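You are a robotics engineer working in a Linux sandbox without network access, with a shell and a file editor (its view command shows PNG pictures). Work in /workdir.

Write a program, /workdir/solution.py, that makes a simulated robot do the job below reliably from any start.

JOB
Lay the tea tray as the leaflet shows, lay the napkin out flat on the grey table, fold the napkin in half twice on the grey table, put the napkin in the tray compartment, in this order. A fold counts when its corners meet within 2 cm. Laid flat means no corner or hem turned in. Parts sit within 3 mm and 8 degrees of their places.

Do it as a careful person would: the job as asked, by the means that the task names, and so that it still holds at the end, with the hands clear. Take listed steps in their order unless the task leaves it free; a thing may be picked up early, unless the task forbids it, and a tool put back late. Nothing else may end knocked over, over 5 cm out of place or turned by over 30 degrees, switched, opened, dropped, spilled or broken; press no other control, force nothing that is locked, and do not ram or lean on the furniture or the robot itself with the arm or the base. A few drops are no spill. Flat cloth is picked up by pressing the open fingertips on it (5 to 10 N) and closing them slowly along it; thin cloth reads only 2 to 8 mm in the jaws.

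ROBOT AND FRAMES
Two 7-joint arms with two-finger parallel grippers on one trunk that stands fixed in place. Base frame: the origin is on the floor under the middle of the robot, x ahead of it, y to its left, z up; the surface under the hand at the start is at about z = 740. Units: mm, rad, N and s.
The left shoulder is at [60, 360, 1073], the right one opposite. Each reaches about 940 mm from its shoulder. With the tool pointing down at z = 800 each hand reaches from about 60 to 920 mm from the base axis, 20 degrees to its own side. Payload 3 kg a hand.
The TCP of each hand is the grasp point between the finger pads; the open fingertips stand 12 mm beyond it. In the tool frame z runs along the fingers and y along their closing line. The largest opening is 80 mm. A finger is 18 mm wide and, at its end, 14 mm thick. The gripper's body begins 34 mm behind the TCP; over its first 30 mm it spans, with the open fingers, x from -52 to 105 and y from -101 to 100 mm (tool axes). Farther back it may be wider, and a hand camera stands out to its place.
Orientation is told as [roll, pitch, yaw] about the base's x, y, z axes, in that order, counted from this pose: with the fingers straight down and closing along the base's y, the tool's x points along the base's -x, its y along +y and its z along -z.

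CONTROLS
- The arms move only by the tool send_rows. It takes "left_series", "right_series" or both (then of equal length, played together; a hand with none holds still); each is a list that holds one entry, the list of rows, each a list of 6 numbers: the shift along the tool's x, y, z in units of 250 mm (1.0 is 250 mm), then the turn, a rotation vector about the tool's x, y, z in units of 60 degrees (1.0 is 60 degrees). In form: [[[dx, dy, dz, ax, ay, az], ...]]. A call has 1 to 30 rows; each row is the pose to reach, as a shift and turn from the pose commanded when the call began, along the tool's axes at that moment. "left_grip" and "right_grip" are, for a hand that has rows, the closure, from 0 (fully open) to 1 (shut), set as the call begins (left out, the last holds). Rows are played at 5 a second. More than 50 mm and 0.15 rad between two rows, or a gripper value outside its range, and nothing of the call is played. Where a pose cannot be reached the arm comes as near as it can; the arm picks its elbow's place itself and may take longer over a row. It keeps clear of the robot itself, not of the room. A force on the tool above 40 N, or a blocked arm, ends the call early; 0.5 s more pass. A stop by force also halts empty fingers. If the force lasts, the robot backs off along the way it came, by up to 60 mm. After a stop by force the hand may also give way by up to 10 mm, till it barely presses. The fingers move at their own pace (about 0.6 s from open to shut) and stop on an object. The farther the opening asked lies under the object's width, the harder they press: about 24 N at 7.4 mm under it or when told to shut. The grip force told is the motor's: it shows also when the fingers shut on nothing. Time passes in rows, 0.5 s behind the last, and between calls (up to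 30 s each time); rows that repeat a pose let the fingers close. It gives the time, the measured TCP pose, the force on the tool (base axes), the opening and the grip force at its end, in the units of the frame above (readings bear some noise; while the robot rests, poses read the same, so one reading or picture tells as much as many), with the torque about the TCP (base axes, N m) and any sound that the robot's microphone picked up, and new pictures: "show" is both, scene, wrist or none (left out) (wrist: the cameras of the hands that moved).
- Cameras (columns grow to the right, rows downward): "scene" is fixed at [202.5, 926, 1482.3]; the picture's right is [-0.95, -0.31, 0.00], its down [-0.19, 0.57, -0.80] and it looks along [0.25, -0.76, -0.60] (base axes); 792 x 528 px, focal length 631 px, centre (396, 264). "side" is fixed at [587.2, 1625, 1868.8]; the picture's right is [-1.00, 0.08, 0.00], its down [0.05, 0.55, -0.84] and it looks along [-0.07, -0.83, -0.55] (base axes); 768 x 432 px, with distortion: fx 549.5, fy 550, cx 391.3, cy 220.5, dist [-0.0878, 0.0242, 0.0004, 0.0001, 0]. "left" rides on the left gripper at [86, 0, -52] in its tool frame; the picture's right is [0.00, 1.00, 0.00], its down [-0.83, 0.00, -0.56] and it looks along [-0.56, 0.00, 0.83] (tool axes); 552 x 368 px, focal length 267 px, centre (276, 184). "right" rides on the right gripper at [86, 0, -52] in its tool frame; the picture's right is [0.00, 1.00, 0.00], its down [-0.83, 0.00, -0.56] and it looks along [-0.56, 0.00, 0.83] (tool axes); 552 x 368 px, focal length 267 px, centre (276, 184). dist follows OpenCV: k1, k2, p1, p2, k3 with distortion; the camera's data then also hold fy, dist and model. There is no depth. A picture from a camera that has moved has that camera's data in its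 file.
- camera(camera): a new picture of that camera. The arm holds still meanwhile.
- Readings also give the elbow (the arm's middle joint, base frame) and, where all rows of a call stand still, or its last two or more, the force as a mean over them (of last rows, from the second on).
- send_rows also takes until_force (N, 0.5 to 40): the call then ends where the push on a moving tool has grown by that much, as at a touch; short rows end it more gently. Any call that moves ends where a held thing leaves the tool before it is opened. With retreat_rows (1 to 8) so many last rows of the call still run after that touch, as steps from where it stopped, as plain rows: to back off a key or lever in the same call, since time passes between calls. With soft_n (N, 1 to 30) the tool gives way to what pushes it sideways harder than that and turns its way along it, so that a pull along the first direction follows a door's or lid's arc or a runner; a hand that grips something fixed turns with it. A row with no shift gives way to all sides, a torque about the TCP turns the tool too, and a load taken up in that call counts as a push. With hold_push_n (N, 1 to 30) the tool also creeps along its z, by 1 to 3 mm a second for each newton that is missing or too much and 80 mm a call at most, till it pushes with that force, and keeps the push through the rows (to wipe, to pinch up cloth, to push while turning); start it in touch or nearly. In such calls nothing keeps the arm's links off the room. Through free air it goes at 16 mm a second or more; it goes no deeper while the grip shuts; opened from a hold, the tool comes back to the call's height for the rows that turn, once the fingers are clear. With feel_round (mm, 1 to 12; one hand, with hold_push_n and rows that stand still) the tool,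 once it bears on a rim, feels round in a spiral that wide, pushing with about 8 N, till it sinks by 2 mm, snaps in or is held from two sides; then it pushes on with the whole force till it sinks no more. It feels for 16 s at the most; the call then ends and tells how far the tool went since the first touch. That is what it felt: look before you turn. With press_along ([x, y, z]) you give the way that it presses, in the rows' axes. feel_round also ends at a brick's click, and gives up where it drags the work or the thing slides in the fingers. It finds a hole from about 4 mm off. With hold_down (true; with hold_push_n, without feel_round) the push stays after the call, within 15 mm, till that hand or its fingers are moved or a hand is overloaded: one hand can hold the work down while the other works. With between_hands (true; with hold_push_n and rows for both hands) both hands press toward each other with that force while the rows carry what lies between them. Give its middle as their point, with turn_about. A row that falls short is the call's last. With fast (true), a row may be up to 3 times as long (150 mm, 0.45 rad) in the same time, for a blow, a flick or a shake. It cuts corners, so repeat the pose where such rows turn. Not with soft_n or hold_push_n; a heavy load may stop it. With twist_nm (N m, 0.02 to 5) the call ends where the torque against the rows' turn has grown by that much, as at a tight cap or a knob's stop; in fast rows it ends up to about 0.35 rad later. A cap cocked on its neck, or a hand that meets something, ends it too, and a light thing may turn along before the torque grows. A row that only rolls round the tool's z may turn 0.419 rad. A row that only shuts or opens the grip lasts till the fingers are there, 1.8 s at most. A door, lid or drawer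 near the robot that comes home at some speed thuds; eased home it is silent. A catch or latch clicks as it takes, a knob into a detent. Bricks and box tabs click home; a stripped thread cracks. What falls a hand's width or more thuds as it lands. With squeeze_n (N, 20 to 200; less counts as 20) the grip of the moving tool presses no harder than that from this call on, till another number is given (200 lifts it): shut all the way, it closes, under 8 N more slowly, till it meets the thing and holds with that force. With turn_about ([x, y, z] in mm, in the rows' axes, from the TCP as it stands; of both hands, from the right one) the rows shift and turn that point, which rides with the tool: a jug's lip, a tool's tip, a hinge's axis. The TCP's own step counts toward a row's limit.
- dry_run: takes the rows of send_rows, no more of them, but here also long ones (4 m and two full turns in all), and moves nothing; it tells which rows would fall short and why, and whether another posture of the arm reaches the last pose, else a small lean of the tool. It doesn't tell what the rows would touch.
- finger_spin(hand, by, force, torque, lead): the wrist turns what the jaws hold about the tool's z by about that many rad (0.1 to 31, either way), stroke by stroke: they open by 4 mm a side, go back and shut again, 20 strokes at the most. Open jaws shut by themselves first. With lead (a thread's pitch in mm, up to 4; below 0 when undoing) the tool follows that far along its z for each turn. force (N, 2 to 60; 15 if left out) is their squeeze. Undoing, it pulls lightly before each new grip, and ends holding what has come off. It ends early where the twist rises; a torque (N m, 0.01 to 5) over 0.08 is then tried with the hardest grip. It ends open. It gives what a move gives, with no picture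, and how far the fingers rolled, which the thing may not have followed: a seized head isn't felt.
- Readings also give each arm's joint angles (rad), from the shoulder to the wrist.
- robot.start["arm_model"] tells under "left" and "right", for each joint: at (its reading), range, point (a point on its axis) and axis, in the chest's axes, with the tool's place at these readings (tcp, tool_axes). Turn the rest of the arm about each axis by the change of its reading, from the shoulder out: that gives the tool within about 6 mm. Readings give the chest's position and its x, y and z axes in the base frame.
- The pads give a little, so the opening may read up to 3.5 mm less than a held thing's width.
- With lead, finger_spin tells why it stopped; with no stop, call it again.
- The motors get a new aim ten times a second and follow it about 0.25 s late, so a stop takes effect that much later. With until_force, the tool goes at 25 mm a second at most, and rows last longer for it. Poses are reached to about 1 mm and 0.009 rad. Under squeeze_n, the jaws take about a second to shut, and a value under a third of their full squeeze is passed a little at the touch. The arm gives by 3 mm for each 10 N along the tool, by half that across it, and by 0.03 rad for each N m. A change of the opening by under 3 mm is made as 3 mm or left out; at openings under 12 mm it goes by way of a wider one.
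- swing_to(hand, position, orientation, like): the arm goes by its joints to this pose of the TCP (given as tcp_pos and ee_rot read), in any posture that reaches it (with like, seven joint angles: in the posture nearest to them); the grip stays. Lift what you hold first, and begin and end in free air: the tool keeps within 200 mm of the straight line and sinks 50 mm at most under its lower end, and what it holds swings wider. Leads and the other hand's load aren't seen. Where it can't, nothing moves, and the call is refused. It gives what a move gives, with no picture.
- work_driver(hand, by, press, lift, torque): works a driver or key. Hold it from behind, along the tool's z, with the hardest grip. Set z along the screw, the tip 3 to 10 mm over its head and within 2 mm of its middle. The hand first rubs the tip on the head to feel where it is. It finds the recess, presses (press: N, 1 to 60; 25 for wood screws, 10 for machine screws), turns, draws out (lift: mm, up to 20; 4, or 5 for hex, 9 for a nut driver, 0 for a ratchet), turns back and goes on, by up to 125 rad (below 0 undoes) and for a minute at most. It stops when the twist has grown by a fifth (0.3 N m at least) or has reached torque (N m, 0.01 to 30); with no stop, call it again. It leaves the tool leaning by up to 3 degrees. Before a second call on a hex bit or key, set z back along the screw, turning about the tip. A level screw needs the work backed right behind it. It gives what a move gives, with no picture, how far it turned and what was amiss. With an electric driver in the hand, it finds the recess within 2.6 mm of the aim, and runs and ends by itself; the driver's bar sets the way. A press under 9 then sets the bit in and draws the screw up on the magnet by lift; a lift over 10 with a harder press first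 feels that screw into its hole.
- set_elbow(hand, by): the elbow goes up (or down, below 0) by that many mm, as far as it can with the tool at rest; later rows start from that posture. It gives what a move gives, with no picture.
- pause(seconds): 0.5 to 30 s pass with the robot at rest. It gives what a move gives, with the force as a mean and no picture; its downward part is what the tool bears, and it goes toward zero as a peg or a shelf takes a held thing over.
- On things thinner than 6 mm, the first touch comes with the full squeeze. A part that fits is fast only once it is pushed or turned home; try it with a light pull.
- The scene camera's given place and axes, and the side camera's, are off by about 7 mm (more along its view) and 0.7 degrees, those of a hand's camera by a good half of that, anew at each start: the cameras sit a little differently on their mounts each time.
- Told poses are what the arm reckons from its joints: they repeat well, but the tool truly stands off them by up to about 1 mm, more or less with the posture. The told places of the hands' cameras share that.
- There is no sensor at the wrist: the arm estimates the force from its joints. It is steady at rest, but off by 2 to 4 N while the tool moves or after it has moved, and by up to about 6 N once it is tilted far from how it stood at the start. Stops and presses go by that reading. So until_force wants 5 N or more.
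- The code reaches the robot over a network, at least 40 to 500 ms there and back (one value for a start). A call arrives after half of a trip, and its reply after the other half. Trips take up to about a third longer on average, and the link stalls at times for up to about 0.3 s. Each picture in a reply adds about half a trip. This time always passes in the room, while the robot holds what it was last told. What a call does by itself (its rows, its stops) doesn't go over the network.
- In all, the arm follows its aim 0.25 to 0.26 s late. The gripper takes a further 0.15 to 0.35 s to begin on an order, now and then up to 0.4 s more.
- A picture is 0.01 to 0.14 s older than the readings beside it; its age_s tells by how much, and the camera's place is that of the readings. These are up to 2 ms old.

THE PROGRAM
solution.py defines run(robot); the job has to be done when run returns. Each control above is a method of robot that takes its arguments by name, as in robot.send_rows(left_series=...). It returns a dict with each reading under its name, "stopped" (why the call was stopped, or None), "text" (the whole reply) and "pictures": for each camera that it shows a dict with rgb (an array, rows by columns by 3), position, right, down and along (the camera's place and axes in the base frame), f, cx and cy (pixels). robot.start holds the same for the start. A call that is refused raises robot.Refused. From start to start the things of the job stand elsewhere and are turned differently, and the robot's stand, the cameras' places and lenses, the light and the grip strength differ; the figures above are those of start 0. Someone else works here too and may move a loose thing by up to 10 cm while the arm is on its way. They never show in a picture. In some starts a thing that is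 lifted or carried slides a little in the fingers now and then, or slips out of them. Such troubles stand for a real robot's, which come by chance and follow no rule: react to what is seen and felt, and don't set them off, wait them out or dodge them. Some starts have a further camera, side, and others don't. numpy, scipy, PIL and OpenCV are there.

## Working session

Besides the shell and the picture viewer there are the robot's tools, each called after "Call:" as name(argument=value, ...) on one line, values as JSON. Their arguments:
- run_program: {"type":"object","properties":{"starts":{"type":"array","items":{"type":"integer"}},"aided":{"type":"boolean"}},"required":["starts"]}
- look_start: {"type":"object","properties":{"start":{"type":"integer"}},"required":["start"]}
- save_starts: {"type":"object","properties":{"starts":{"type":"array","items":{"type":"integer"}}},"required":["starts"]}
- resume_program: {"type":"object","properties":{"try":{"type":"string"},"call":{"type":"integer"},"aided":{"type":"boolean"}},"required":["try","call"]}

Start 0 reads:
clock: 0.0
left_tcp_pos: [561.4, 199.8, 1080.3]
left_ee_rot: [0.0, 0.0, 0.0]
left_force: [0.0, 0.0, 0.0]
left_torque: [0.0, 0.0, 0.0]
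left_width: 79.9
left_grip_force: 0.1
left_joint angles: [0.218, -0.07, 0.089, 2.128, 0.007, 1.084, 0.304]
left_elbow: [117.2, 339.8, 1394.0]
right_tcp_pos: [480.3, -274.9, 1054.4]
right_ee_rot: [0.0, 0.0, 0.0]
right_force: [0.0, 0.0, 0.0]
right_torque: [0.0, 0.0, 0.0]
right_width: 79.9
right_grip_force: 0.1
right_joint angles: [0.101, -0.34, 0.096, 2.478, 0.037, 1.002, 0.169]
right_elbow: [30.9, -355.0, 1397.9]
chest position: [-0.1, -0.1, 1073.1]
chest axes: [[1.0, 0.0, 0.0], [0.0, 1.0, 0.0], [0.0, 0.0, 1.0]]
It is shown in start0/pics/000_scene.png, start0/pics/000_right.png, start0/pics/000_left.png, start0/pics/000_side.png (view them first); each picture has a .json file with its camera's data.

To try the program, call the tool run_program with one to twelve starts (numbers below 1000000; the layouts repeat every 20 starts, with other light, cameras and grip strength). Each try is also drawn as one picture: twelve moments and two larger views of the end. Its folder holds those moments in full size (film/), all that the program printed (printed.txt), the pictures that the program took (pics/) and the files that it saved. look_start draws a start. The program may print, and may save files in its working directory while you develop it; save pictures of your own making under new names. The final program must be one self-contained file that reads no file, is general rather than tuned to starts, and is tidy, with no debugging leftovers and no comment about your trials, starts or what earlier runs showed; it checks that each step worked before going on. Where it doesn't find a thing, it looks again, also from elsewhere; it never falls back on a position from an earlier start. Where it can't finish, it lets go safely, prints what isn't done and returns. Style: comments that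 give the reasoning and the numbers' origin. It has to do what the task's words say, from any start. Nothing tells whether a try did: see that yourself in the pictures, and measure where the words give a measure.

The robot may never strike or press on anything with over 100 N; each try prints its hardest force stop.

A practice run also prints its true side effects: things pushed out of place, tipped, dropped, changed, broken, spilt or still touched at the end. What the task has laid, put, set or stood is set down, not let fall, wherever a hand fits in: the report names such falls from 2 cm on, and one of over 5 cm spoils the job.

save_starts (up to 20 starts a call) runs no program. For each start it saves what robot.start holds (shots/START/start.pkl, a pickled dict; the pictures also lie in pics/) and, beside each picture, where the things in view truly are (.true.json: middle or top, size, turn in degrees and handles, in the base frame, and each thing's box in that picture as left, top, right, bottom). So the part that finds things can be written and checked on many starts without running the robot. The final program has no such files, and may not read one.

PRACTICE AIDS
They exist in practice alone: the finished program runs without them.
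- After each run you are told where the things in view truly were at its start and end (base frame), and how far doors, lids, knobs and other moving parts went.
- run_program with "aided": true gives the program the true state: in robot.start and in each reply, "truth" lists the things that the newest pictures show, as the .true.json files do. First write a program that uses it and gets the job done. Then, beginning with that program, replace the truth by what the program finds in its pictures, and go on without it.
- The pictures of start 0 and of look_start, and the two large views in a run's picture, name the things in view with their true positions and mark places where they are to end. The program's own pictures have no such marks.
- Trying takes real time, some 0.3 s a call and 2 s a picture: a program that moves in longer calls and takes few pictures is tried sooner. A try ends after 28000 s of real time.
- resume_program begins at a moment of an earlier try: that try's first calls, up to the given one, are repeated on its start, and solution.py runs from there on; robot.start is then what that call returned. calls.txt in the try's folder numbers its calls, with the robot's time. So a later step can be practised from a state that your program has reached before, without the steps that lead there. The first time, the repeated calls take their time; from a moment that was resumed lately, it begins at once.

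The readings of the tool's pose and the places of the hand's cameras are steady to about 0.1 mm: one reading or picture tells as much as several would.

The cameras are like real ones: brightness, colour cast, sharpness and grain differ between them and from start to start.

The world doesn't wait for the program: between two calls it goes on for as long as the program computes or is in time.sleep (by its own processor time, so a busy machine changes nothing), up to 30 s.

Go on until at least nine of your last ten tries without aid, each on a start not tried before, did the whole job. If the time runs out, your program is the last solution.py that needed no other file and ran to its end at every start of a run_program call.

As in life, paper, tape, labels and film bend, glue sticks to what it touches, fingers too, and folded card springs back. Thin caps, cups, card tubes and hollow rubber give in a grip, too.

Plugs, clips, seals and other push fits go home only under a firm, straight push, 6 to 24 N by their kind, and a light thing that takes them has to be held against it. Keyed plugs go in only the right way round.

```bash
cd /workdir; ls -laR . | head -50; nproc; free -g; python3 -c "import cv2, scipy, numpy; print(cv2.__version__, scipy.__version__, numpy.__version__)"; for f in start0/pics/*.json; do echo $f; cat $f; echo; done
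```

```text
.:
total 16
drwxr-xr-x  4 agent agent 4096 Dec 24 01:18 .
drwxr-xr-x 22 root  root  4096 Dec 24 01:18 ..
drwxr-xr-x  2 agent agent 4096 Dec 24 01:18 pics
drwxr-xr-x  3 agent agent 4096 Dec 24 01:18 start0

./pics:
total 8
drwxr-xr-x 2 agent agent 4096 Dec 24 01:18 .
drwxr-xr-x 4 agent agent 4096 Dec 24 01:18 ..

./start0:
total 12
drwxr-xr-x 3 agent agent 4096 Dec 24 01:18 .
drwxr-xr-x 4 agent agent 4096 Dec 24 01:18 ..
drwxr-xr-x 2 agent agent 4096 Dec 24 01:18 pics

./start0/pics:
total 1516
drwxr-xr-x 2 agent agent   4096 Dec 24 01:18 .
drwxr-xr-x 3 agent agent   4096 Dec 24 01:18 ..
-rw-r--r-- 1 agent agent    191 Jan  1  1970 000_left.json
-rw-r--r-- 1 agent agent 276880 Jan  1  1970 000_left.png
-rw-r--r-- 1 agent agent    196 Jan  1  1970 000_right.json
-rw-r--r-- 1 agent agent 232446 Jan  1  1970 000_right.png
-rw-r--r-- 1 agent agent    196 Jan  1  1970 000_scene.json
-rw-r--r-- 1 agent agent 490313 Jan  1  1970 000_scene.png
-rw-r--r-- 1 agent agent    275 Jan  1  1970 000_side.json
-rw-r--r-- 1 agent agent 520643 Jan  1  1970 000_side.png
2
               total        used        free      shared  buff/cache   available
Mem:               3           0           3           0           0           3
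Swap:              0           0           0
4.12.0 1.16.1 2.3.5
start0/pics/000_left.json
{"position": [476.1, 199.9, 1132.5], "right": [0.0008, 1.0, 0.0], "down": [0.8275, -0.0007, 0.5614], "along": [0.5614, -0.0004, -0.8275], "f": 267.0, "cx": 276.0, "cy": 184.0, "age_s": 0.033}
start0/pics/000_right.json
{"position": [393.4, -274.9, 1105.7], "right": [0.0011, 1.0, -0.0004], "down": [0.8276, -0.0007, 0.5613], "along": [0.5613, -0.0009, -0.8276], "f": 267.0, "cx": 276.0, "cy": 184.0, "age_s": 0.041}
start0/pics/000_scene.json
{"position": [202.5, 926.0, 1482.3], "right": [-0.9501, -0.312, 0.0], "down": [-0.1867, 0.5683, -0.8014], "along": [0.2501, -0.7614, -0.5982], "f": 631.3, "cx": 396.0, "cy": 264.0, "age_s": 0.032}
start0/pics/000_side.json
{"position": [587.2, 1625.0, 1868.8], "right": [-0.9965, 0.0836, 0.0], "down": [0.0459, 0.5476, -0.8355], "along": [-0.0698, -0.8325, -0.5495], "f": 549.5, "cx": 391.3, "cy": 220.5, "fy": 550.0, "dist": [-0.0878, 0.0242, 0.0004, 0.0001, 0], "model": "radial", "age_s": 0.049}
```

View /workdir/start0/pics/000_scene.png

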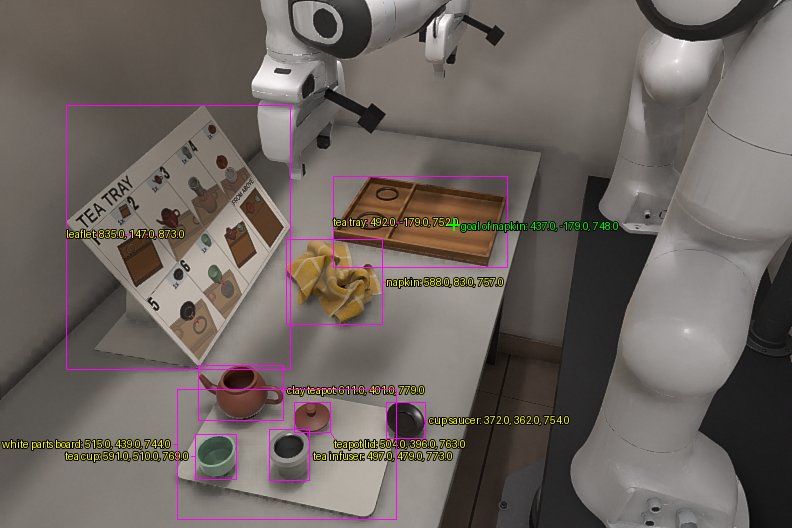

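View /workdir/start0/pics/000_right.png

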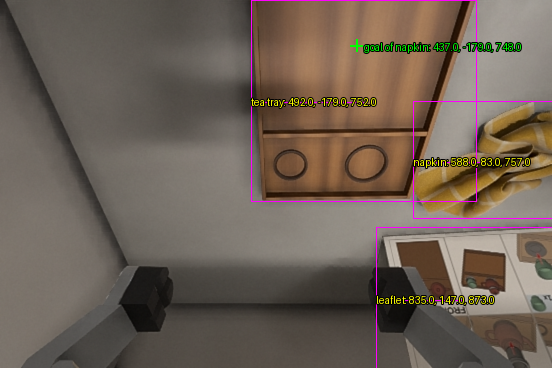

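View /workdir/start0/pics/000_left.png

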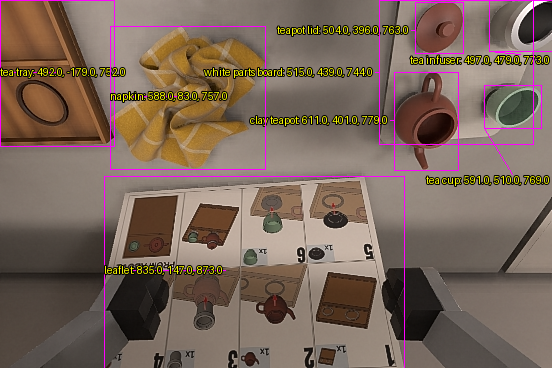

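View /workdir/start0/pics/000_side.png

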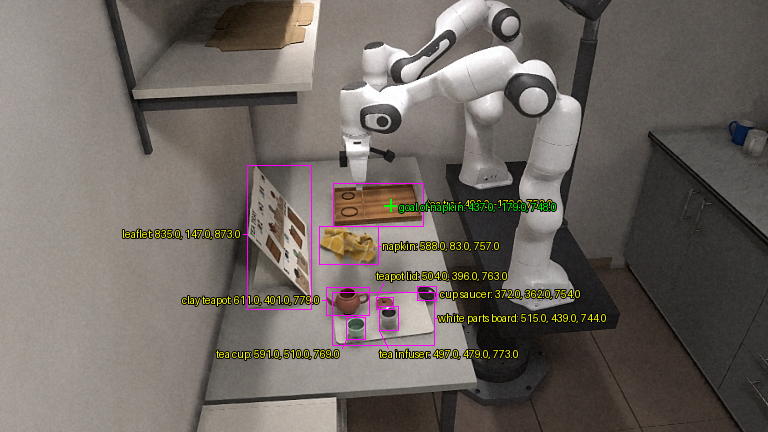

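Call:
save_starts(starts=[0,1,2,3,4,5,6,7,8,9,10,11,12,13,14,15,16,17,18,19])

```text
shots/0: start.pkl, pics/000_scene.true.json, pics/000_right.true.json, pics/000_left.true.json, pics/000_side.true.json
shots/1: start.pkl, pics/000_scene.true.json, pics/000_right.true.json, pics/000_left.true.json, pics/000_side.true.json
shots/2: start.pkl, pics/000_scene.true.json, pics/000_right.true.json, pics/000_left.true.json, pics/000_side.true.json
shots/3: start.pkl, pics/000_scene.true.json, pics/000_right.true.json, pics/000_left.true.json, pics/000_side.true.json
shots/4: start.pkl, pics/000_scene.true.json, pics/000_right.true.json, pics/000_left.true.json, pics/000_side.true.json
shots/5: start.pkl, pics/000_scene.true.json, pics/000_right.true.json, pics/000_left.true.json, pics/000_side.true.json
shots/6: start.pkl, pics/000_scene.true.json, pics/000_right.true.json, pics/000_left.true.json, pics/000_side.true.json
shots/7: start.pkl, pics/000_scene.true.json, pics/000_right.true.json, pics/000_left.true.json, pics/000_side.true.json
shots/8: start.pkl, pics/000_scene.true.json, pics/000_right.true.json, pics/000_left.true.json, pics/000_side.true.json
shots/9: start.pkl, pics/000_scene.true.json, pics/000_right.true.json, pics/000_left.true.json, pics/000_side.true.json
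shots/10: start.pkl, pics/000_scene.true.json, pics/000_right.true.json, pics/000_left.true.json, pics/000_side.true.json
shots/11: start.pkl, pics/000_scene.true.json, pics/000_right.true.json, pics/000_left.true.json, pics/000_side.true.json
shots/12: start.pkl, pics/000_scene.true.json, pics/000_right.true.json, pics/000_left.true.json, pics/000_side.true.json
shots/13: start.pkl, pics/000_scene.true.json, pics/000_right.true.json, pics/000_left.true.json, pics/000_side.true.json
shots/14: start.pkl, pics/000_scene.true.json, pics/000_right.true.json, pics/000_left.true.json, pics/000_side.true.json
shots/15: start.pkl, pics/000_scene.true.json, pics/000_right.true.json, pics/000_left.true.json, pics/000_side.true.json
shots/16: start.pkl, pics/000_scene.true.json, pics/000_right.true.json, pics/000_left.true.json, pics/000_side.true.json
shots/17: start.pkl, pics/000_scene.true.json, pics/000_right.true.json, pics/000_left.true.json, pics/000_side.true.json
shots/18: start.pkl, pics/000_scene.true.json, pics/000_right.true.json, pics/000_left.true.json, pics/000_side.true.json
shots/19: start.pkl, pics/000_scene.true.json, pics/000_right.true.json, pics/000_left.true.json, pics/000_side.true.json
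```

```bash
cd /workdir; ls shots/0 shots/0/pics; cat shots/0/pics/000_scene.true.json; echo; python3 -c "
import pickle
s=pickle.load(open('shots/0/start.pkl','rb'))
for k,v in s.items():
    if k=='pictures':
        for c,p in v.items(): print(c,{a:(b if a!='rgb' else b.shape) for a,b in p.items()})
    else: print(k,':',v)
"
```

```text
shots/0:
pics
start.pkl

shots/0/pics:
000_left.json
000_left.png
000_left.true.json
000_right.json
000_right.png
000_right.true.json
000_scene.json
000_scene.png
000_scene.true.json
000_side.json
000_side.png
000_side.true.json
{"time_s": 0.0, "things": [{"name": "tea tray", "centre": [492.0, -179.0, 752.0], "size": [240.0, 324.0, 24.0], "yaw": -89.0, "tilt": 0, "foot_top_z": [740.0, 764.0], "box": [333, 176, 507, 267]}, {"name": "clay teapot", "centre": [611.0, 401.0, 779.0], "size": [130.0, 74.0, 62.0], "yaw": -172.0, "tilt": 0, "foot_top_z": [748.0, 810.0], "box": [198, 365, 283, 420]}, {"name": "tea infuser", "centre": [497.0, 479.0, 773.0], "size": [51.0, 51.0, 50.0], "yaw": -85.0, "tilt": 0, "foot_top_z": [748.0, 798.0], "box": [269, 429, 309, 480]}, {"name": "teapot lid", "centre": [504.0, 396.0, 763.0], "size": [53.0, 53.0, 31.0], "yaw": -85.0, "tilt": 0, "foot_top_z": [748.0, 779.0], "box": [294, 402, 330, 432]}, {"name": "cup saucer", "centre": [372.0, 362.0, 754.0], "size": [57.0, 57.0, 16.0], "yaw": -96.0, "tilt": 18, "foot_top_z": [736.0, 771.0], "box": [386, 402, 425, 438]}, {"name": "tea cup", "centre": [591.0, 510.0, 769.0], "size": [50.0, 50.0, 42.0], "yaw": 15.0, "tilt": 0, "foot_top_z": [748.0, 790.0], "box": [195, 434, 236, 479]}, {"name": "napkin", "centre": [588.0, 83.0, 757.0], "corners": [[500.0, 80.0, 741.0], [620.0, -52.0, 741.0], [704.0, 53.0, 745.0], [544.0, 183.0, 754.0]], "top_z": 793.0, "own_corners":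 [[500.0, 80.0, 741.0], [551.0, 176.0, 741.0], [639.0, 157.0, 741.0], [620.0, -52.0, 741.0]], "lies_open": 0.27, "box": [286, 239, 382, 324]}, {"name": "grey table", "top": [635.0, 58.0, 740.0], "size": [1275.0, 690.0], "yaw": 90.0}, {"name": "tray compartment", "top": [437.0, -179.0, 748.0], "size": [226.0, 200.0], "yaw": -89.0}, {"name": "leaflet", "centre": [835.0, 147.0, 873.0], "size": [420.0, 193.0, 265.0], "yaw": -86.0, "tilt": 0, "foot_top_z": [740.0, 1005.0], "box": [66, 105, 290, 369]}, {"name": "white parts board", "centre": [515.0, 439.0, 744.0], "size": [180.0, 280.0, 8.0], "yaw": -85.0, "tilt": 0, "foot_top_z": [740.0, 748.0], "box": [177, 389, 396, 519]}]}
stopped : None
text : clock: 0.0
left_tcp_pos: [561.4, 199.8, 1080.3]
left_ee_rot: [0.0, 0.0, 0.0]
left_force: [0.0, 0.0, 0.0]
left_torque: [0.0, 0.0, 0.0]
left_width: 79.9
left_grip_force: 0.1
left_joint angles: [0.218, -0.07, 0.089, 2.128, 0.007, 1.084, 0.304]
left_elbow: [117.2, 339.8, 1394.0]
right_tcp_pos: [480.3, -274.9, 1054.4]
right_ee_rot: [0.0, 0.0, 0.0]
right_force: [0.0, 0.0, 0.0]
right_torque: [0.0, 0.0, 0.0]
right_width: 79.9
right_grip_force: 0.1
right_joint angles: [0.101, -0.34, 0.096, 2.478, 0.037, 1.002, 0.169]
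right_elbow: [30.9, -355.0, 1397.9]
chest position: [-0.1, -0.1, 1073.1]
chest axes: [[1.0, 0.0, 0.0], [0.0, 1.0, 0.0], [0.0, 0.0, 1.0]]
clock : 0.0
left_tcp_pos : [561.4, 199.8, 1080.3]
left_ee_rot : [0.0, 0.0, 0.0]
left_force : [0.0, 0.0, 0.0]
left_torque : [0.0, 0.0, 0.0]
left_width : 79.9
left_grip_force : 0.1
left_joint angles : [0.218, -0.07, 0.089, 2.128, 0.007, 1.084, 0.304]
left_elbow : [117.2, 339.8, 1394.0]
right_tcp_pos : [480.3, -274.9, 1054.4]
right_ee_rot : [0.0, 0.0, 0.0]
right_force : [0.0, 0.0, 0.0]
right_torque : [0.0, 0.0, 0.0]
right_width : 79.9
right_grip_force : 0.1
right_joint angles : [0.101, -0.34, 0.096, 2.478, 0.037, 1.002, 0.169]
right_elbow : [30.9, -355.0, 1397.9]
chest position : [-0.1, -0.1, 1073.1]
chest axes : [[1.0, 0.0, 0.0], [0.0, 1.0, 0.0], [0.0, 0.0, 1.0]]
scene {'position': array([ 202.5,  926. , 1482.3]), 'right': array([-0.9501, -0.312 ,  0.    ]), 'down': array([-0.1867,  0.5683, -0.8014]), 'along': array([ 0.2501, -0.7614, -0.5982]), 'f': 631.3, 'cx': 396.0, 'cy': 264.0, 'age_s': 0.032, 'rgb': (528, 792, 3)}
right {'position': array([ 393.4, -274.9, 1105.7]), 'right': array([ 1.1e-03,  1.0e+00, -4.0e-04]), 'down': array([ 8.276e-01, -7.000e-04,  5.613e-01]), 'along': array([ 0.5613, -0.0009, -0.8276]), 'f': 267.0, 'cx': 276.0, 'cy': 184.0, 'age_s': 0.041, 'rgb': (368, 552, 3)}
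left {'position': array([ 476.1,  199.9, 1132.5]), 'right': array([8.e-04, 1.e+00, 0.e+00]), 'down': array([ 8.275e-01, -7.000e-04,  5.614e-01]), 'along': array([ 5.614e-01, -4.000e-04, -8.275e-01]), 'f': 267.0, 'cx': 276.0, 'cy': 184.0, 'age_s': 0.033, 'rgb': (368, 552, 3)}
side {'position': array([ 587.2, 1625. , 1868.8]), 'right': array([-0.9965,  0.0836,  0.    ]), 'down': array([ 0.0459,  0.5476, -0.8355]), 'along': array([-0.0698, -0.8325, -0.5495]), 'f': 549.5, 'cx': 391.3, 'cy': 220.5, 'fy': 550.0, 'dist': array([-0.0878,  0.0242,  0.0004,  0.0001,  0.    ]), 'model': 'radial', 'age_s': 0.049, 'rgb': (432, 768, 3)}
arm_model : {'left': {'at': [0.21817, -0.06999, 0.08954, 2.12721, 0.00681, 1.08367, 0.30421], 'range': [[-2.86234, 2.86234], [-1.72788, 1.72788], [-2.86234, 2.86234], [0.10472, 3.03687], [-2.86234, 2.86234], [-0.57596, 3.12414], [-3.64774, 2.07694]], 'point': [[60.0, 360.0, 0.0], [60.0, 360.0, 0.0], [38.4, 364.8, 315.2], [116.9, 339.8, 321.0], [477.3, 226.0, 214.2], [477.3, 226.0, 214.2], [561.3, 199.7, 107.3]], 'axis': [[0.0, 0.0, -1.0], [0.2165, 0.9763, 0.0], [0.0682, -0.0151, -0.9976], [0.3027, 0.9531, 0.0062], [-0.8432, 0.2648, 0.4678], [0.2997, 0.954, 0.0002], [-0.0003, -0.0001, 1.0]], 'slides': [False, False, False, False, False, False, False], 'tcp': [561.3, 199.7, 7.3], 'tool_axes': [[-1.0, 0.0002, -0.0003], [0.0002, 1.0, 0.0001], [0.0003, 0.0001, -1.0]]}, 'right': {'at': [0.10036, -0.34016, 0.09512, 2.47802, 0.03735, 1.00234, 0.17017], 'range': [[-2.86234, 2.86234], [-1.72788, 1.72788], [-2.86234, 2.86234], [0.10472, 3.03687], [-2.86234, 2.86234], [-0.57596, 3.12414], [-3.64774, 2.07694]], 'point': [[60.0, -360.0, 0.0], [60.0, -360.0, 0.0], [-44.9, -370.6, 297.9], [31.3, -355.0, 325.3], [393.5, -289.7, 188.1], [393.5, -289.7, 188.1], [480.3, -274.9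, 81.2]], 'axis': [[0.0, 0.0, 1.0], [-0.1002, 0.995, 0.0], [-0.332, -0.0334, 0.9427], [-0.1889, 0.9815, -0.0317], [0.8307, 0.1425, -0.5381], [-0.1692, 0.9856, -0.0002], [0.0003, -0.0002, -1.0]], 'slides': [False, False, False, False, False, False, False], 'tcp': [480.3, -274.9, -18.8], 'tool_axes': [[-1.0, 0.0001, -0.0003], [0.0001, 1.0, -0.0002], [0.0003, -0.0002, -1.0]]}}
```

```bash
cd /workdir; mkdir -p v; cat > mont.py <<'E'
import cv2,numpy as np
def mont(ims,cols,out,scale=1.0,labels=None):
    ims=[cv2.resize(i,None,fx=scale,fy=scale,interpolation=cv2.INTER_AREA if scale<1 else cv2.INTER_CUBIC) for i in ims]
    h=max(i.shape[0] for i in ims);w=max(i.shape[1] for i in ims)
    rows=(len(ims)+cols-1)//cols
    M=np.zeros((rows*h,cols*w,3),np.uint8)
    for k,i in enumerate(ims):
        if i.ndim==2:i=np.dstack([i]*3)
        i=i.copy()
        if labels is not None: cv2.putText(i,str(labels[k]),(4,16),0,0.55,(0,255,255),2)
        M[k//cols*h:k//cols*h+i.shape[0],k%cols*w:k%cols*w+i.shape[1]]=i
    cv2.imwrite(out,M[:,:,::-1])
E
python3 -c "
import pickle
from mont import *
S=[pickle.load(open(f'shots/{i}/start.pkl','rb')) for i in range(20)]
mont([s['pictures']['scene']['rgb'] for s in S[:9]],3,'v/a.jpg',0.8,range(20))
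mont([s['pictures']['scene']['rgb'] for s in S[9:]],3,'v/b.jpg',0.8,range(9,20))
for s in S: print(list(s['pictures']), s['pictures']['scene']['position'], s['pictures']['scene']['f'],s['chest position'],s['chest axes'][0], s['left_tcp_pos'], s['right_tcp_pos'],s['pictures']['left']['f'],s['pictures']['left']['rgb'].shape)
"
```

```text
['scene', 'right', 'left', 'side'] [ 202.5  926.  1482.3] 631.3 [-0.1, -0.1, 1073.1] [1.0, 0.0, 0.0] [561.4, 199.8, 1080.3] [480.3, -274.9, 1054.4] 267.0 (368, 552, 3)
['scene', 'right', 'left', 'side'] [ 308.4  667.6 1726.7] 466.2 [0.2, -0.1, 1073.0] [1.0, 0.0004, 0.0] [409.0, 32.1, 1056.7] [473.2, -351.2, 1046.4] 267.0 (368, 552, 3)
['scene', 'right', 'left', 'side'] [ 419.6 1014.7 1969.4] 678.5 [0.0, 0.2, 1073.0] [1.0, 0.0004, 0.0] [650.2, 142.5, 1048.9] [621.2, -302.6, 1033.0] 267.0 (368, 552, 3)
['scene', 'right', 'left', 'side'] [ 386.7  834.3 1673.3] 581.1 [-0.0, 0.0, 1073.0] [1.0, 0.0004, 0.0] [643.9, 113.2, 1023.8] [519.1, -363.1, 985.8] 267.0 (368, 552, 3)
['scene', 'right', 'left', 'side'] [  27.   750.8 1596.2] 629.2 [0.1, 0.1, 1073.2] [1.0, 0.0004, 0.0] [551.0, 130.6, 1065.8] [463.9, -300.5, 1038.4] 267.0 (368, 552, 3)
['scene', 'right', 'left', 'side'] [ 250.8  843.6 1553.4] 538.0 [-0.2, 0.0, 1073.0] [1.0, 0.0004, 0.0] [480.6, 66.5, 1016.1] [434.4, -301.7, 1028.3] 267.0 (368, 552, 3)
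['scene', 'right', 'left', 'side'] [ 410.6  915.  2051.8] 652.7 [0.1, -0.1, 1073.0] [1.0, 0.0, 0.0] [629.8, 134.9, 1063.5] [573.7, -283.8, 1087.2] 267.0 (368, 552, 3)
['scene', 'right', 'left', 'side'] [  24.   815.5 1601.1] 598.2 [0.0, -0.1, 1073.0] [1.0, 0.0004, 0.0] [565.5, 271.2, 1078.5] [525.9, -273.0, 986.3] 267.0 (368, 552, 3)
['scene', 'right', 'left', 'side'] [ 104.5  728.7 1525.7] 671.8 [-0.0, 0.0, 1072.8] [1.0, 0.0, 0.0] [611.2, -7.9, 1001.2] [469.0, -463.9, 1018.0] 267.0 (368, 552, 3)
['scene', 'right', 'left', 'side'] [ 736.8 1183.3 1773.5] 725.3 [-0.0, 0.1, 1073.2] [1.0, 0.0, 0.0] [550.1, 197.6, 984.4] [496.7, -222.9, 982.2] 267.0 (368, 552, 3)
['scene', 'right', 'left', 'side'] [ 137.4  880.1 1449.8] 563.9 [-0.0, 0.2, 1072.8] [1.0, 0.0004, 0.0] [479.6, 72.8, 1026.5] [547.2, -378.0, 1049.4] 267.0 (368, 552, 3)
['scene', 'right', 'left', 'side'] [-131.9  631.2 2053.8] 643.9 [-0.1, -0.1, 1072.9] [1.0, 0.0004, 0.0] [586.1, 147.8, 982.8] [508.2, -234.2, 1055.9] 267.0 (368, 552, 3)
['scene', 'right', 'left', 'side'] [  47.5  826.6 1583.9] 527.3 [-0.0, -0.0, 1073.0] [1.0, 0.0004, 0.0] [553.5, 277.9, 1030.9] [624.2, -233.9, 1063.1] 267.0 (368, 552, 3)
['scene', 'right', 'left', 'side'] [-282.4  956.2 2178.6] 725.3 [0.1, -0.1, 1072.9] [1.0, 0.0004, 0.0] [577.1, 2.4, 989.1] [436.5, -525.4, 995.5] 267.0 (368, 552, 3)
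['scene', 'right', 'left', 'side'] [ 147.   902.7 1507. ] 496.0 [-0.1, 0.2, 1072.9] [1.0, 0.0004, 0.0] [644.5, 240.7, 1037.4] [594.5, -291.8, 1031.8] 267.0 (368, 552, 3)
['scene', 'right', 'left', 'side'] [ 343.7  772.3 1689.7] 565.2 [-0.0, -0.1, 1073.1] [1.0, 0.0, 0.0] [606.8, 113.8, 1065.3] [510.6, -236.6, 1009.9] 267.0 (368, 552, 3)
['scene', 'right', 'left', 'side'] [  21.   762.6 2098.2] 632.0 [-0.1, -0.0, 1073.0] [1.0, 0.0004, 0.0] [599.6, 216.1, 1082.3] [559.6, -258.7, 1072.2] 267.0 (368, 552, 3)
['scene', 'right', 'left', 'side'] [  97.6  899.3 1467.4] 645.2 [0.1, 0.1, 1073.1] [1.0, 0.0004, 0.0] [499.6, 124.9, 1087.8] [501.7, -354.5, 1027.6] 267.0 (368, 552, 3)
['scene', 'right', 'left', 'side'] [ 124.2  723.7 1555.3] 607.0 [0.1, 0.0, 1073.0] [1.0, 0.0004, 0.0] [653.6, 204.4, 1020.8] [463.9, -226.8, 999.7] 267.0 (368, 552, 3)
['scene', 'right', 'left', 'side'] [ -19.1 1061.6 1774.1] 725.3 [0.1, -0.1, 1073.0] [1.0, 0.0004, 0.0] [660.9, 207.3, 1086.0] [470.8, -227.0, 1031.3] 267.0 (368, 552, 3)
```

View /workdir/v/a.jpg

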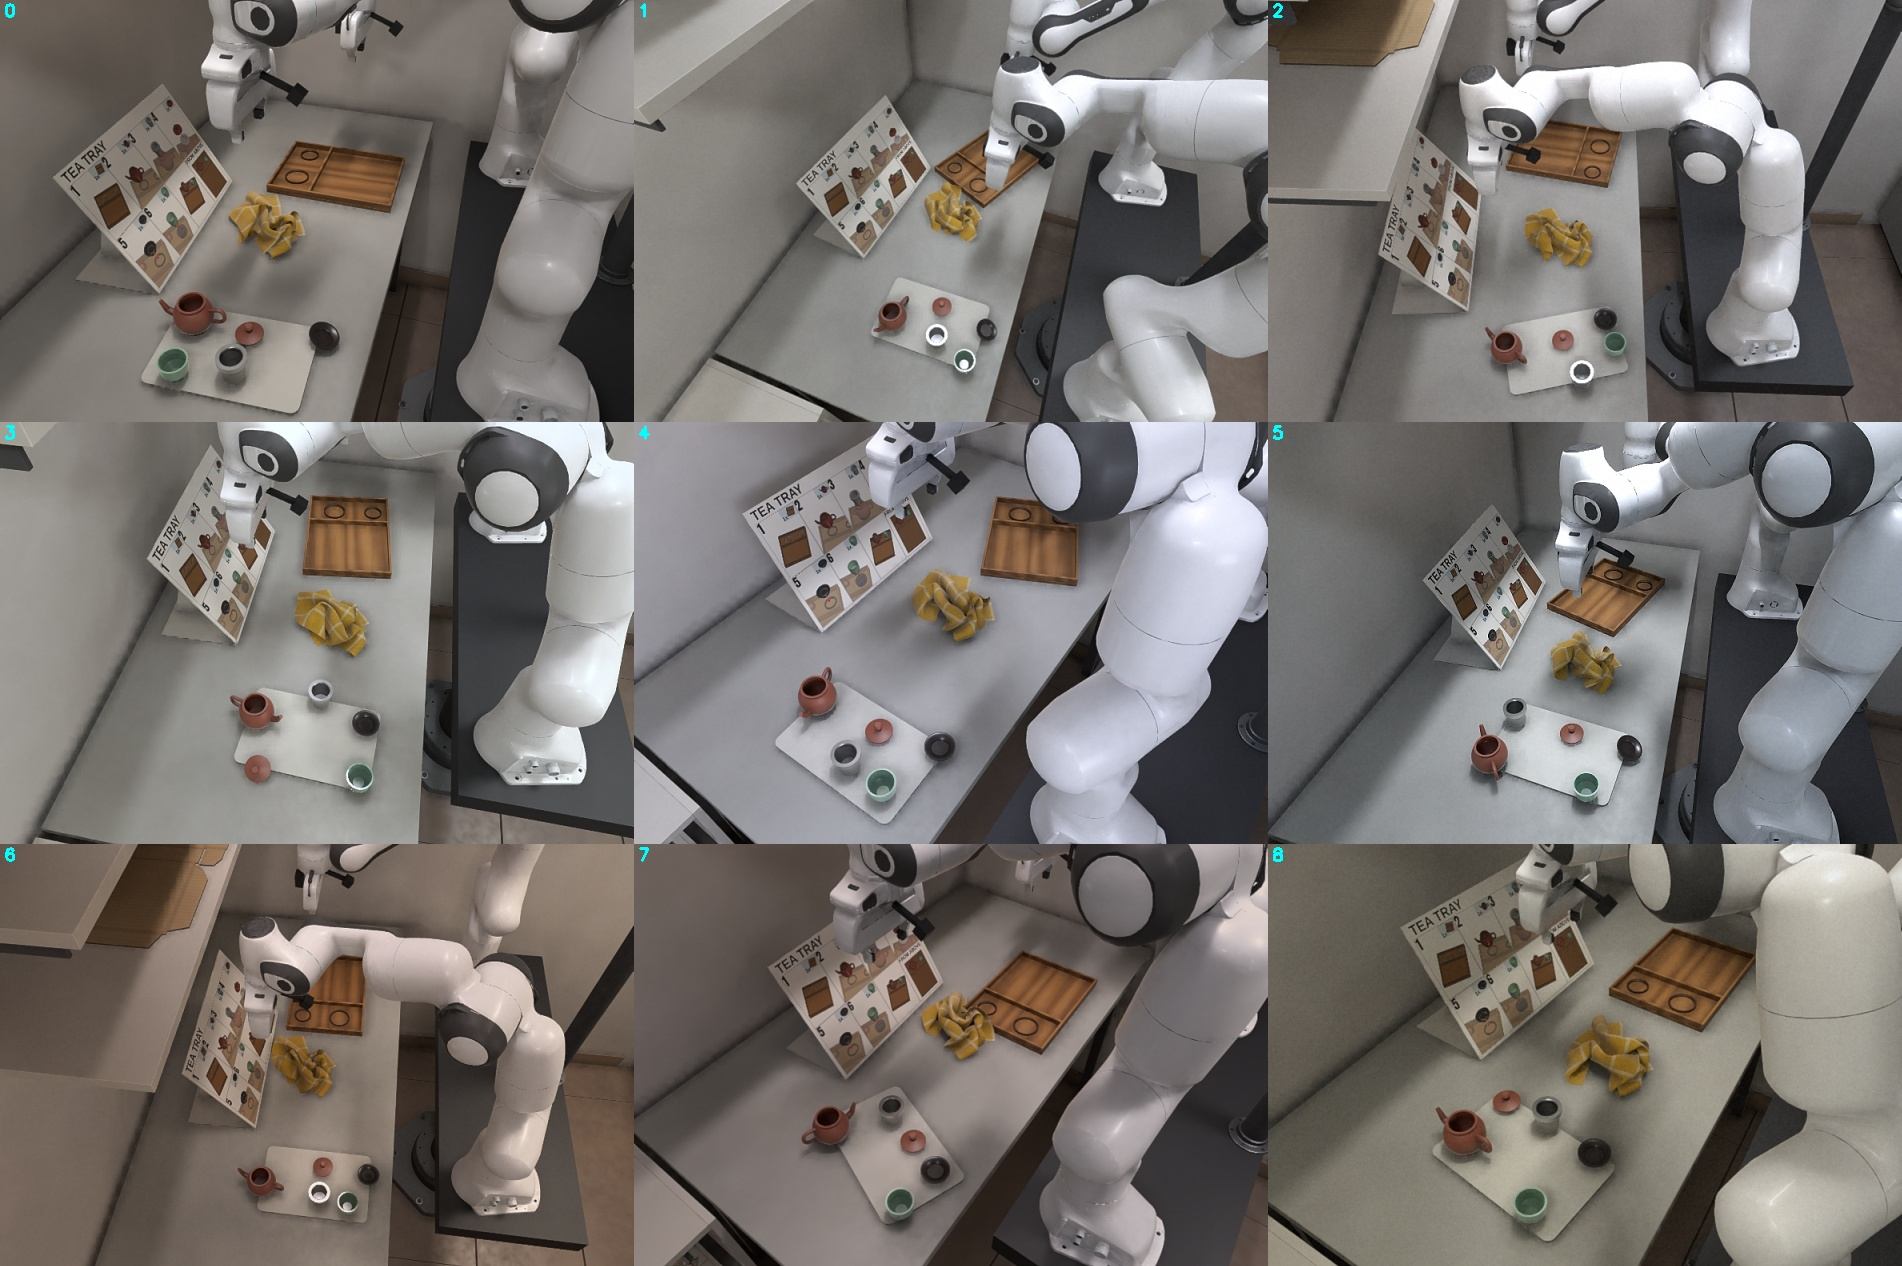

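View /workdir/v/b.jpg

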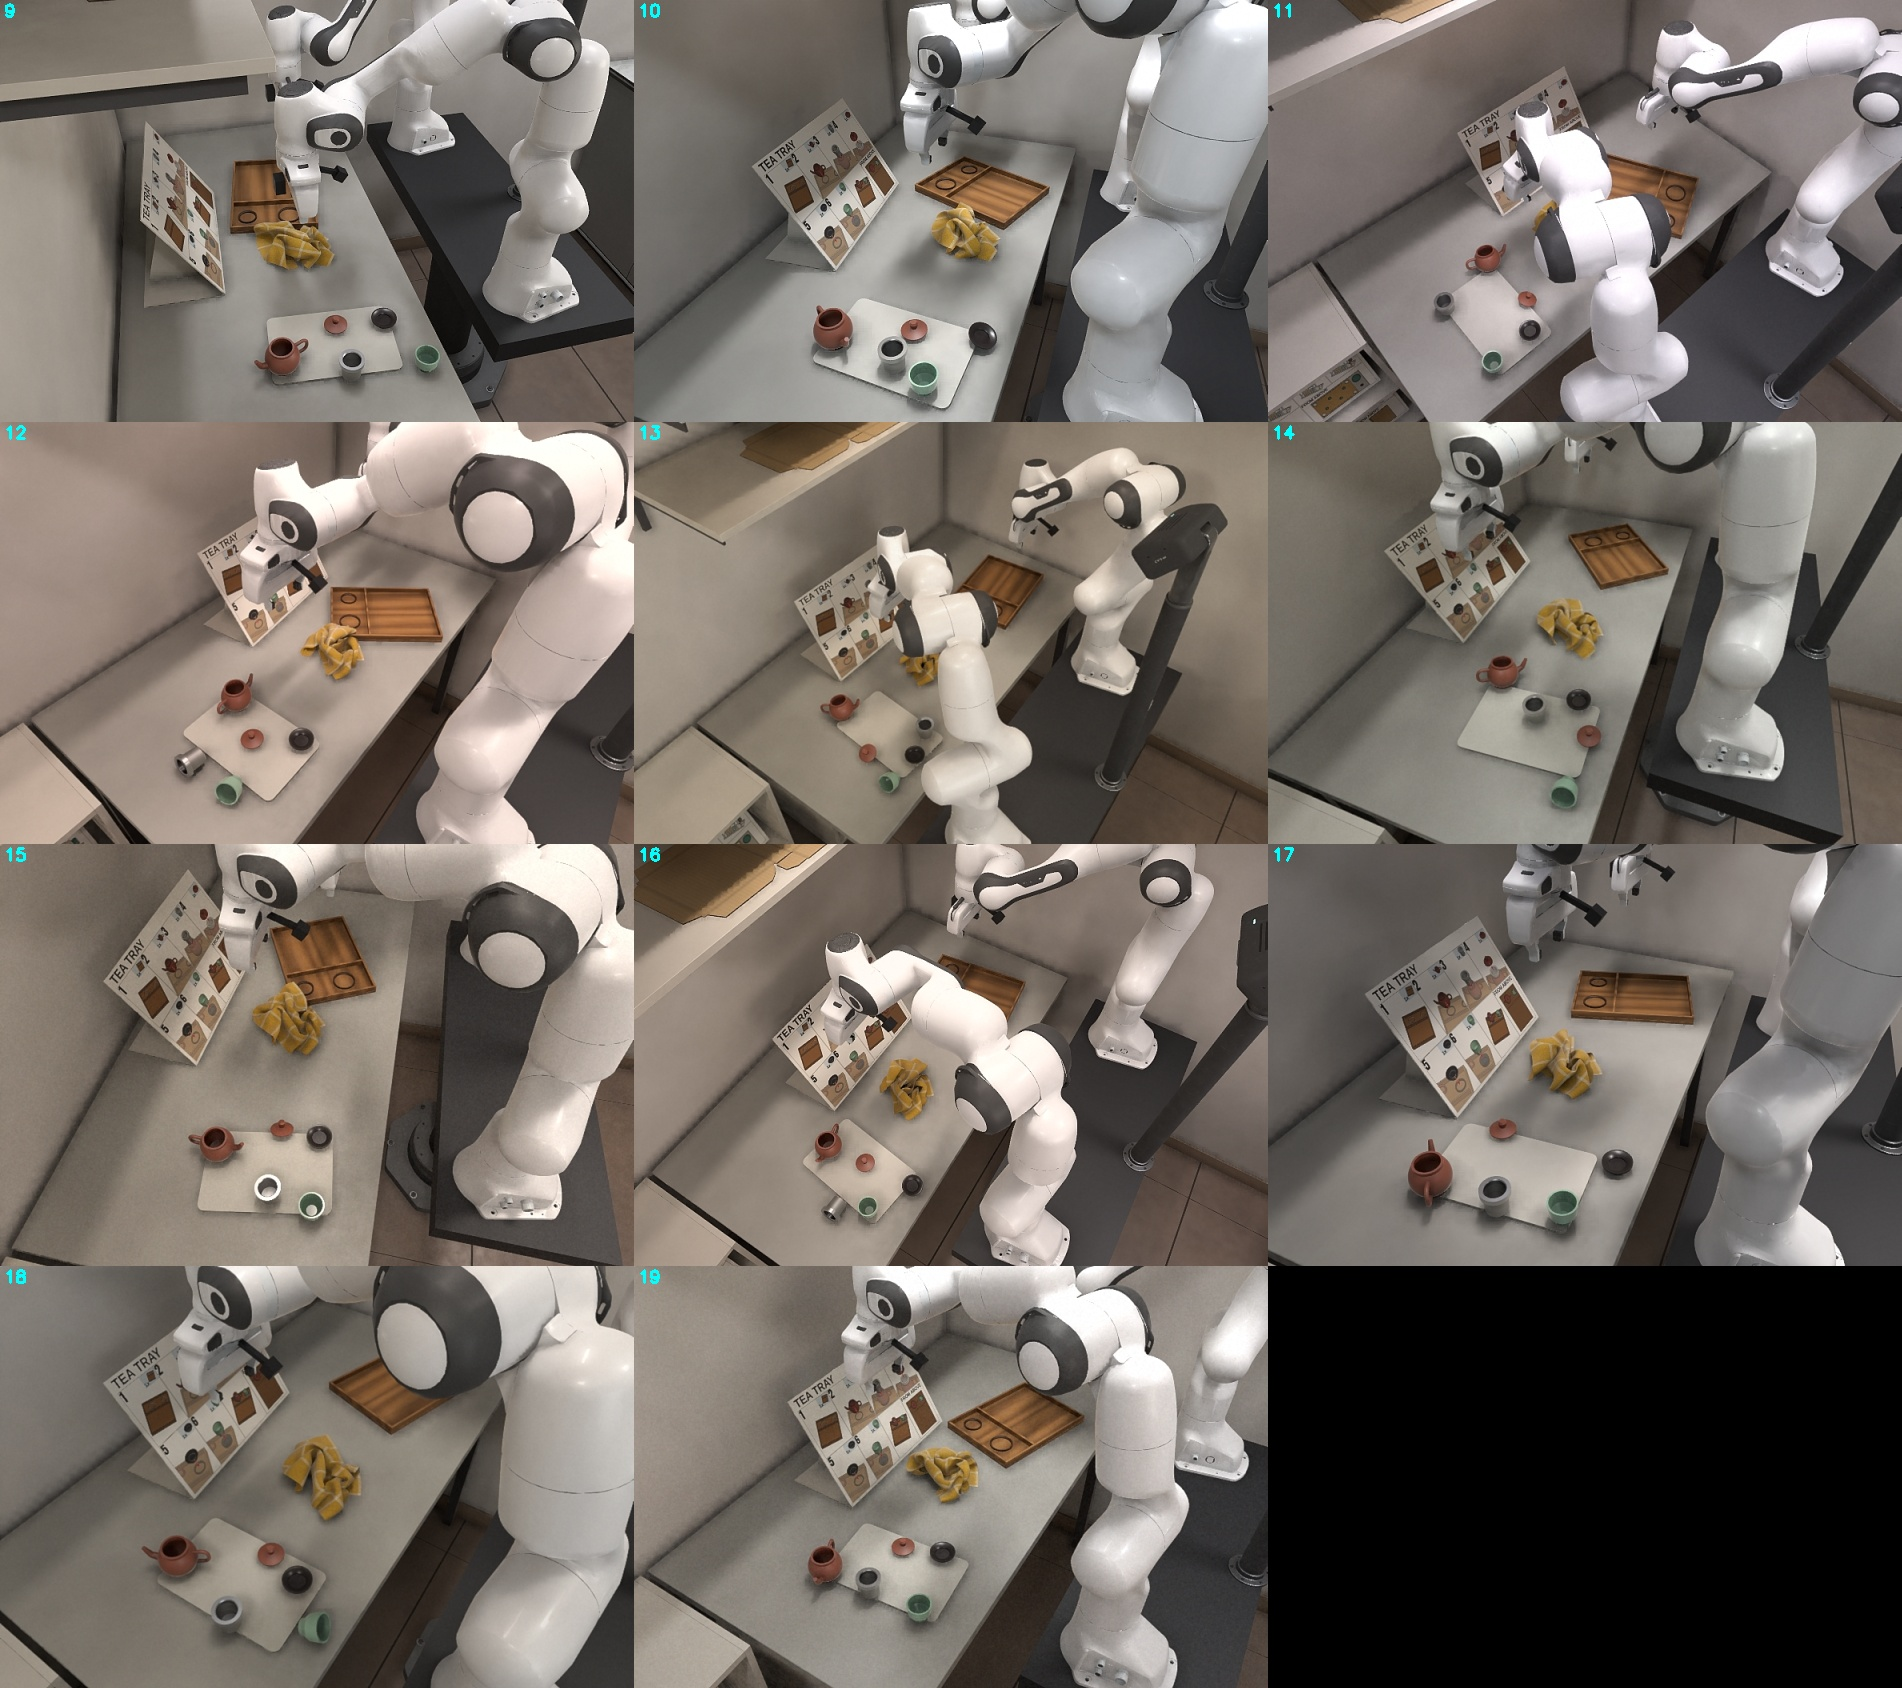

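```bash
cd /workdir; cat > truth.py <<'E'
import json,glob
def truth(i):
    T={}
    for f in sorted(glob.glob(f'/workdir/shots/{i}/pics/*.true.json')):
        for t in json.load(open(f))['things']: T[t['name']]=t
    return T
E
python3 -c "
from truth import *
TT=[truth(i) for i in range(20)]
names=sorted({n for T in TT for n in T}); print(names)
for n in names:
    print(n)
    for i,T in enumerate(TT):
        t=T.get(n)
        if not t: continue
        f=lambda v:[int(a) for a in v]
        if n=='napkin': print(' ',i,f(t['centre']),t['top_z'],t['lies_open'],[f(c) for c in t['own_corners']])
        else: print(' ',i,f(t.get('centre',t.get('top'))),f(t['size']),int(t['yaw']),t.get('tilt',''))
"
```

```text
['clay teapot', 'cup saucer', 'grey table', 'leaflet', 'napkin', 'pizza box left back ear', 'pizza box left lid wing', 'tea cup', 'tea infuser', 'tea tray', 'teapot lid', 'tray compartment', 'white parts board']
clay teapot
  0 [611, 401, 779] [130, 74, 62] -172 0
  1 [584, 367, 779] [130, 74, 62] -108 0
  2 [615, 443, 779] [130, 74, 62] 145 0
  3 [591, 406, 779] [130, 74, 62] -15 0
  4 [574, 445, 779] [130, 74, 62] -70 0
  5 [588, 400, 779] [130, 74, 62] 129 0
  6 [619, 446, 779] [130, 74, 62] 166 0
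  7 [548, 509, 779] [130, 74, 62] 75 0
  8 [594, 345, 779] [130, 74, 62] 176 0
  9 [640, 440, 779] [130, 74, 62] -161 0
  10 [570, 398, 779] [130, 74, 62] -30 0
  11 [625, 333, 777] [130, 74, 62] 77 17
  12 [607, 414, 779] [130, 74, 62] 92 0
  13 [593, 273, 776] [130, 74, 62] 35 14
  14 [557, 378, 776] [130, 74, 62] 45 13
  15 [643, 421, 779] [130, 74, 62] 1 0
  16 [599, 439, 779] [130, 74, 62] -78 0
  17 [577, 449, 779] [130, 74, 62] 123 0
  18 [626, 449, 779] [130, 74, 62] -149 0
  19 [631, 501, 779] [130, 74, 62] -66 0
cup saucer
  0 [372, 362, 754] [57, 57, 16] -96 18
  1 [345, 311, 754] [57, 57, 16] 179 20
  2 [383, 351, 756] [57, 57, 16] -161 0
  3 [360, 383, 756] [57, 57, 16] 175 0
  4 [319, 388, 756] [57, 57, 16] 29 0
  5 [316, 293, 755] [57, 57, 16] 77 23
  6 [349, 388, 756] [57, 57, 16] 112 0
  7 [320, 457, 756] [57, 57, 16] -111 0
  8 [386, 255, 756] [57, 57, 16] 158 0
  9 [394, 376, 756] [57, 57, 16] -177 0
  10 [299, 300, 754] [57, 57, 16] 27 21
  11 [378, 374, 756] [57, 57, 16] -90 0
  12 [410, 405, 756] [57, 57, 16] 7 0
  13 [319, 268, 756] [57, 57, 16] -97 0
  14 [357, 383, 756] [57, 57, 16] 85 0
  15 [430, 351, 756] [57, 57, 16] 11 0
  16 [339, 409, 753] [57, 57, 16] -19 16
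  17 [298, 273, 748] [57, 57, 16] 162 0
  18 [415, 356, 756] [57, 57, 16] -87 0
  19 [441, 325, 756] [57, 57, 16] -135 0
grey table
  0 [635, 58, 740] [1275, 690] 90 
  1 [635, -42, 740] [1275, 690] 90 
  2 [635, 58, 740] [1275, 690] 90 
  3 [585, 58, 740] [1275, 690] 90 
  4 [585, 58, 740] [1275, 690] 90 
  5 [585, 8, 740] [1275, 690] 90 
  6 [635, 58, 740] [1275, 690] 90 
  7 [585, 108, 740] [1275, 690] 90 
  8 [585, -42, 740] [1275, 690] 90 
  9 [635, 58, 740] [1275, 690] 90 
  10 [585, 8, 740] [1275, 690] 90 
  11 [635, 58, 740] [1275, 690] 90 
  12 [635, 108, 740] [1275, 690] 90 
  13 [585, -92, 740] [1275, 690] 90 
  14 [585, 108, 740] [1275, 690] 90 
  15 [635, 58, 740] [1275, 690] 90 
  16 [635, 108, 740] [1275, 690] 90 
  17 [585, 8, 740] [1275, 690] 90 
  18 [635, 58, 740] [1275, 690] 90 
  19 [635, 58, 740] [1275, 690] 90 
leaflet
  0 [835, 147, 873] [420, 193, 265] -86 0
  2 [841, 131, 873] [420, 193, 265] -86 0
  3 [790, 18, 873] [420, 193, 265] -89 0
  4 [809, 93, 873] [420, 193, 265] -90 0
  5 [795, -62, 873] [420, 193, 265] -86 0
  6 [769, 78, 873] [420, 193, 265] -89 0
  7 [743, 182, 873] [420, 193, 265] -86 0
  8 [793, -51, 873] [420, 193, 265] -94 0
  9 [827, -11, 873] [420, 193, 265] -92 0
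  10 [798, 17, 873] [420, 193, 265] -85 0
  11 [844, -5, 873] [420, 193, 265] -87 0
  12 [837, 39, 873] [420, 193, 265] -85 0
  13 [770, -33, 873] [420, 193, 265] -93 0
  14 [822, 89, 873] [420, 193, 265] -90 0
  15 [855, 0, 873] [420, 193, 265] -94 0
  16 [762, 125, 873] [420, 193, 265] -90 0
  17 [752, 77, 873] [420, 193, 265] -86 0
  18 [842, 113, 873] [420, 193, 265] -84 0
  19 [810, 97, 873] [420, 193, 265] -90 0
napkin
  0 [588, 83, 757] 793.0 0.27 [[500, 80, 741], [551, 176, 741], [639, 157, 741], [620, -52, 741]]
  1 [556, -19, 758] 797.0 0.27 [[464, -42, 741], [479, 62, 741], [580, 59, 741], [571, -129, 762]]
  2 [503, 99, 762] 802.0 0.25 [[417, 90, 741], [461, 169, 741], [540, 165, 741], [539, -22, 741]]
  3 [467, 115, 760] 801.0 0.25 [[383, 98, 741], [424, 194, 741], [499, 193, 741], [505, 2, 741]]
  4 [508, 66, 761] 803.0 0.28 [[414, 42, 741], [453, 141, 741], [524, 125, 743], [541, -47, 741]]
  5 [473, 58, 758] 799.0 0.25 [[386, 35, 741], [428, 132, 741], [512, 125, 741], [511, -63, 741]]
  6 [560, 68, 760] 804.0 0.27 [[468, 49, 741], [513, 143, 741], [602, 132, 741], [583, -52, 741]]
  7 [521, 92, 763] 807.0 0.24 [[422, 74, 741], [471, 165, 741], [546, 147, 742], [569, -15, 745]]
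  8 [468, 31, 763] 808.0 0.25 [[393, 3, 741], [431, 103, 742], [495, 117, 742], [518, -91, 743]]
  9 [533, 80, 761] 800.0 0.26 [[443, 61, 741], [469, 163, 741], [546, 149, 742], [555, -34, 749]]
  10 [432, -5, 760] 807.0 0.25 [[351, -35, 741], [351, 61, 741], [450, 67, 741], [492, -125, 771]]
  11 [575, 106, 763] 808.0 0.25 [[494, 90, 741], [553, 168, 742], [643, 160, 741], [620, -22, 741]]
  12 [521, 111, 762] 802.0 0.23 [[441, 86, 741], [476, 185, 741], [568, 174, 746], [552, 5, 757]]
  13 [526, -53, 757] 796.0 0.26 [[439, -66, 741], [486, 32, 741], [578, 22, 747], [536, -169, 741]]
  14 [465, 148, 761] 803.0 0.28 [[376, 139, 741], [393, 242, 741], [484, 214, 741], [492, 15, 741]]
  15 [566, 38, 761] 807.0 0.28 [[479, 19, 741], [519, 121, 741], [591, 110, 741], [595, -98, 766]]
  16 [521, 157, 758] 800.0 0.23 [[442, 133, 741], [479, 235, 741], [588, 213, 741], [569, 46, 741]]
  17 [511, 36, 759] 799.0 0.25 [[425, 22, 741], [467, 114, 741], [571, 110, 741], [547, -93, 741]]
  18 [519, 101, 761] 804.0 0.28 [[427, 98, 741], [463, 197, 741], [544, 165, 741], [595, -29, 741]]
  19 [580, 80, 761] 802.0 0.27 [[489, 76, 741], [540, 165, 741], [642, 133, 775], [579, -32, 741]]
pizza box left back earTraceback (most recent call last):
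  File "<string>", line 12, in <module>
    else: print(' ',i,f(t.get('centre',t.get('top'))),f(t['size']),int(t['yaw']),t.get('tilt',''))
                                                        ~^^^^^^^^
KeyError: 'size'
```

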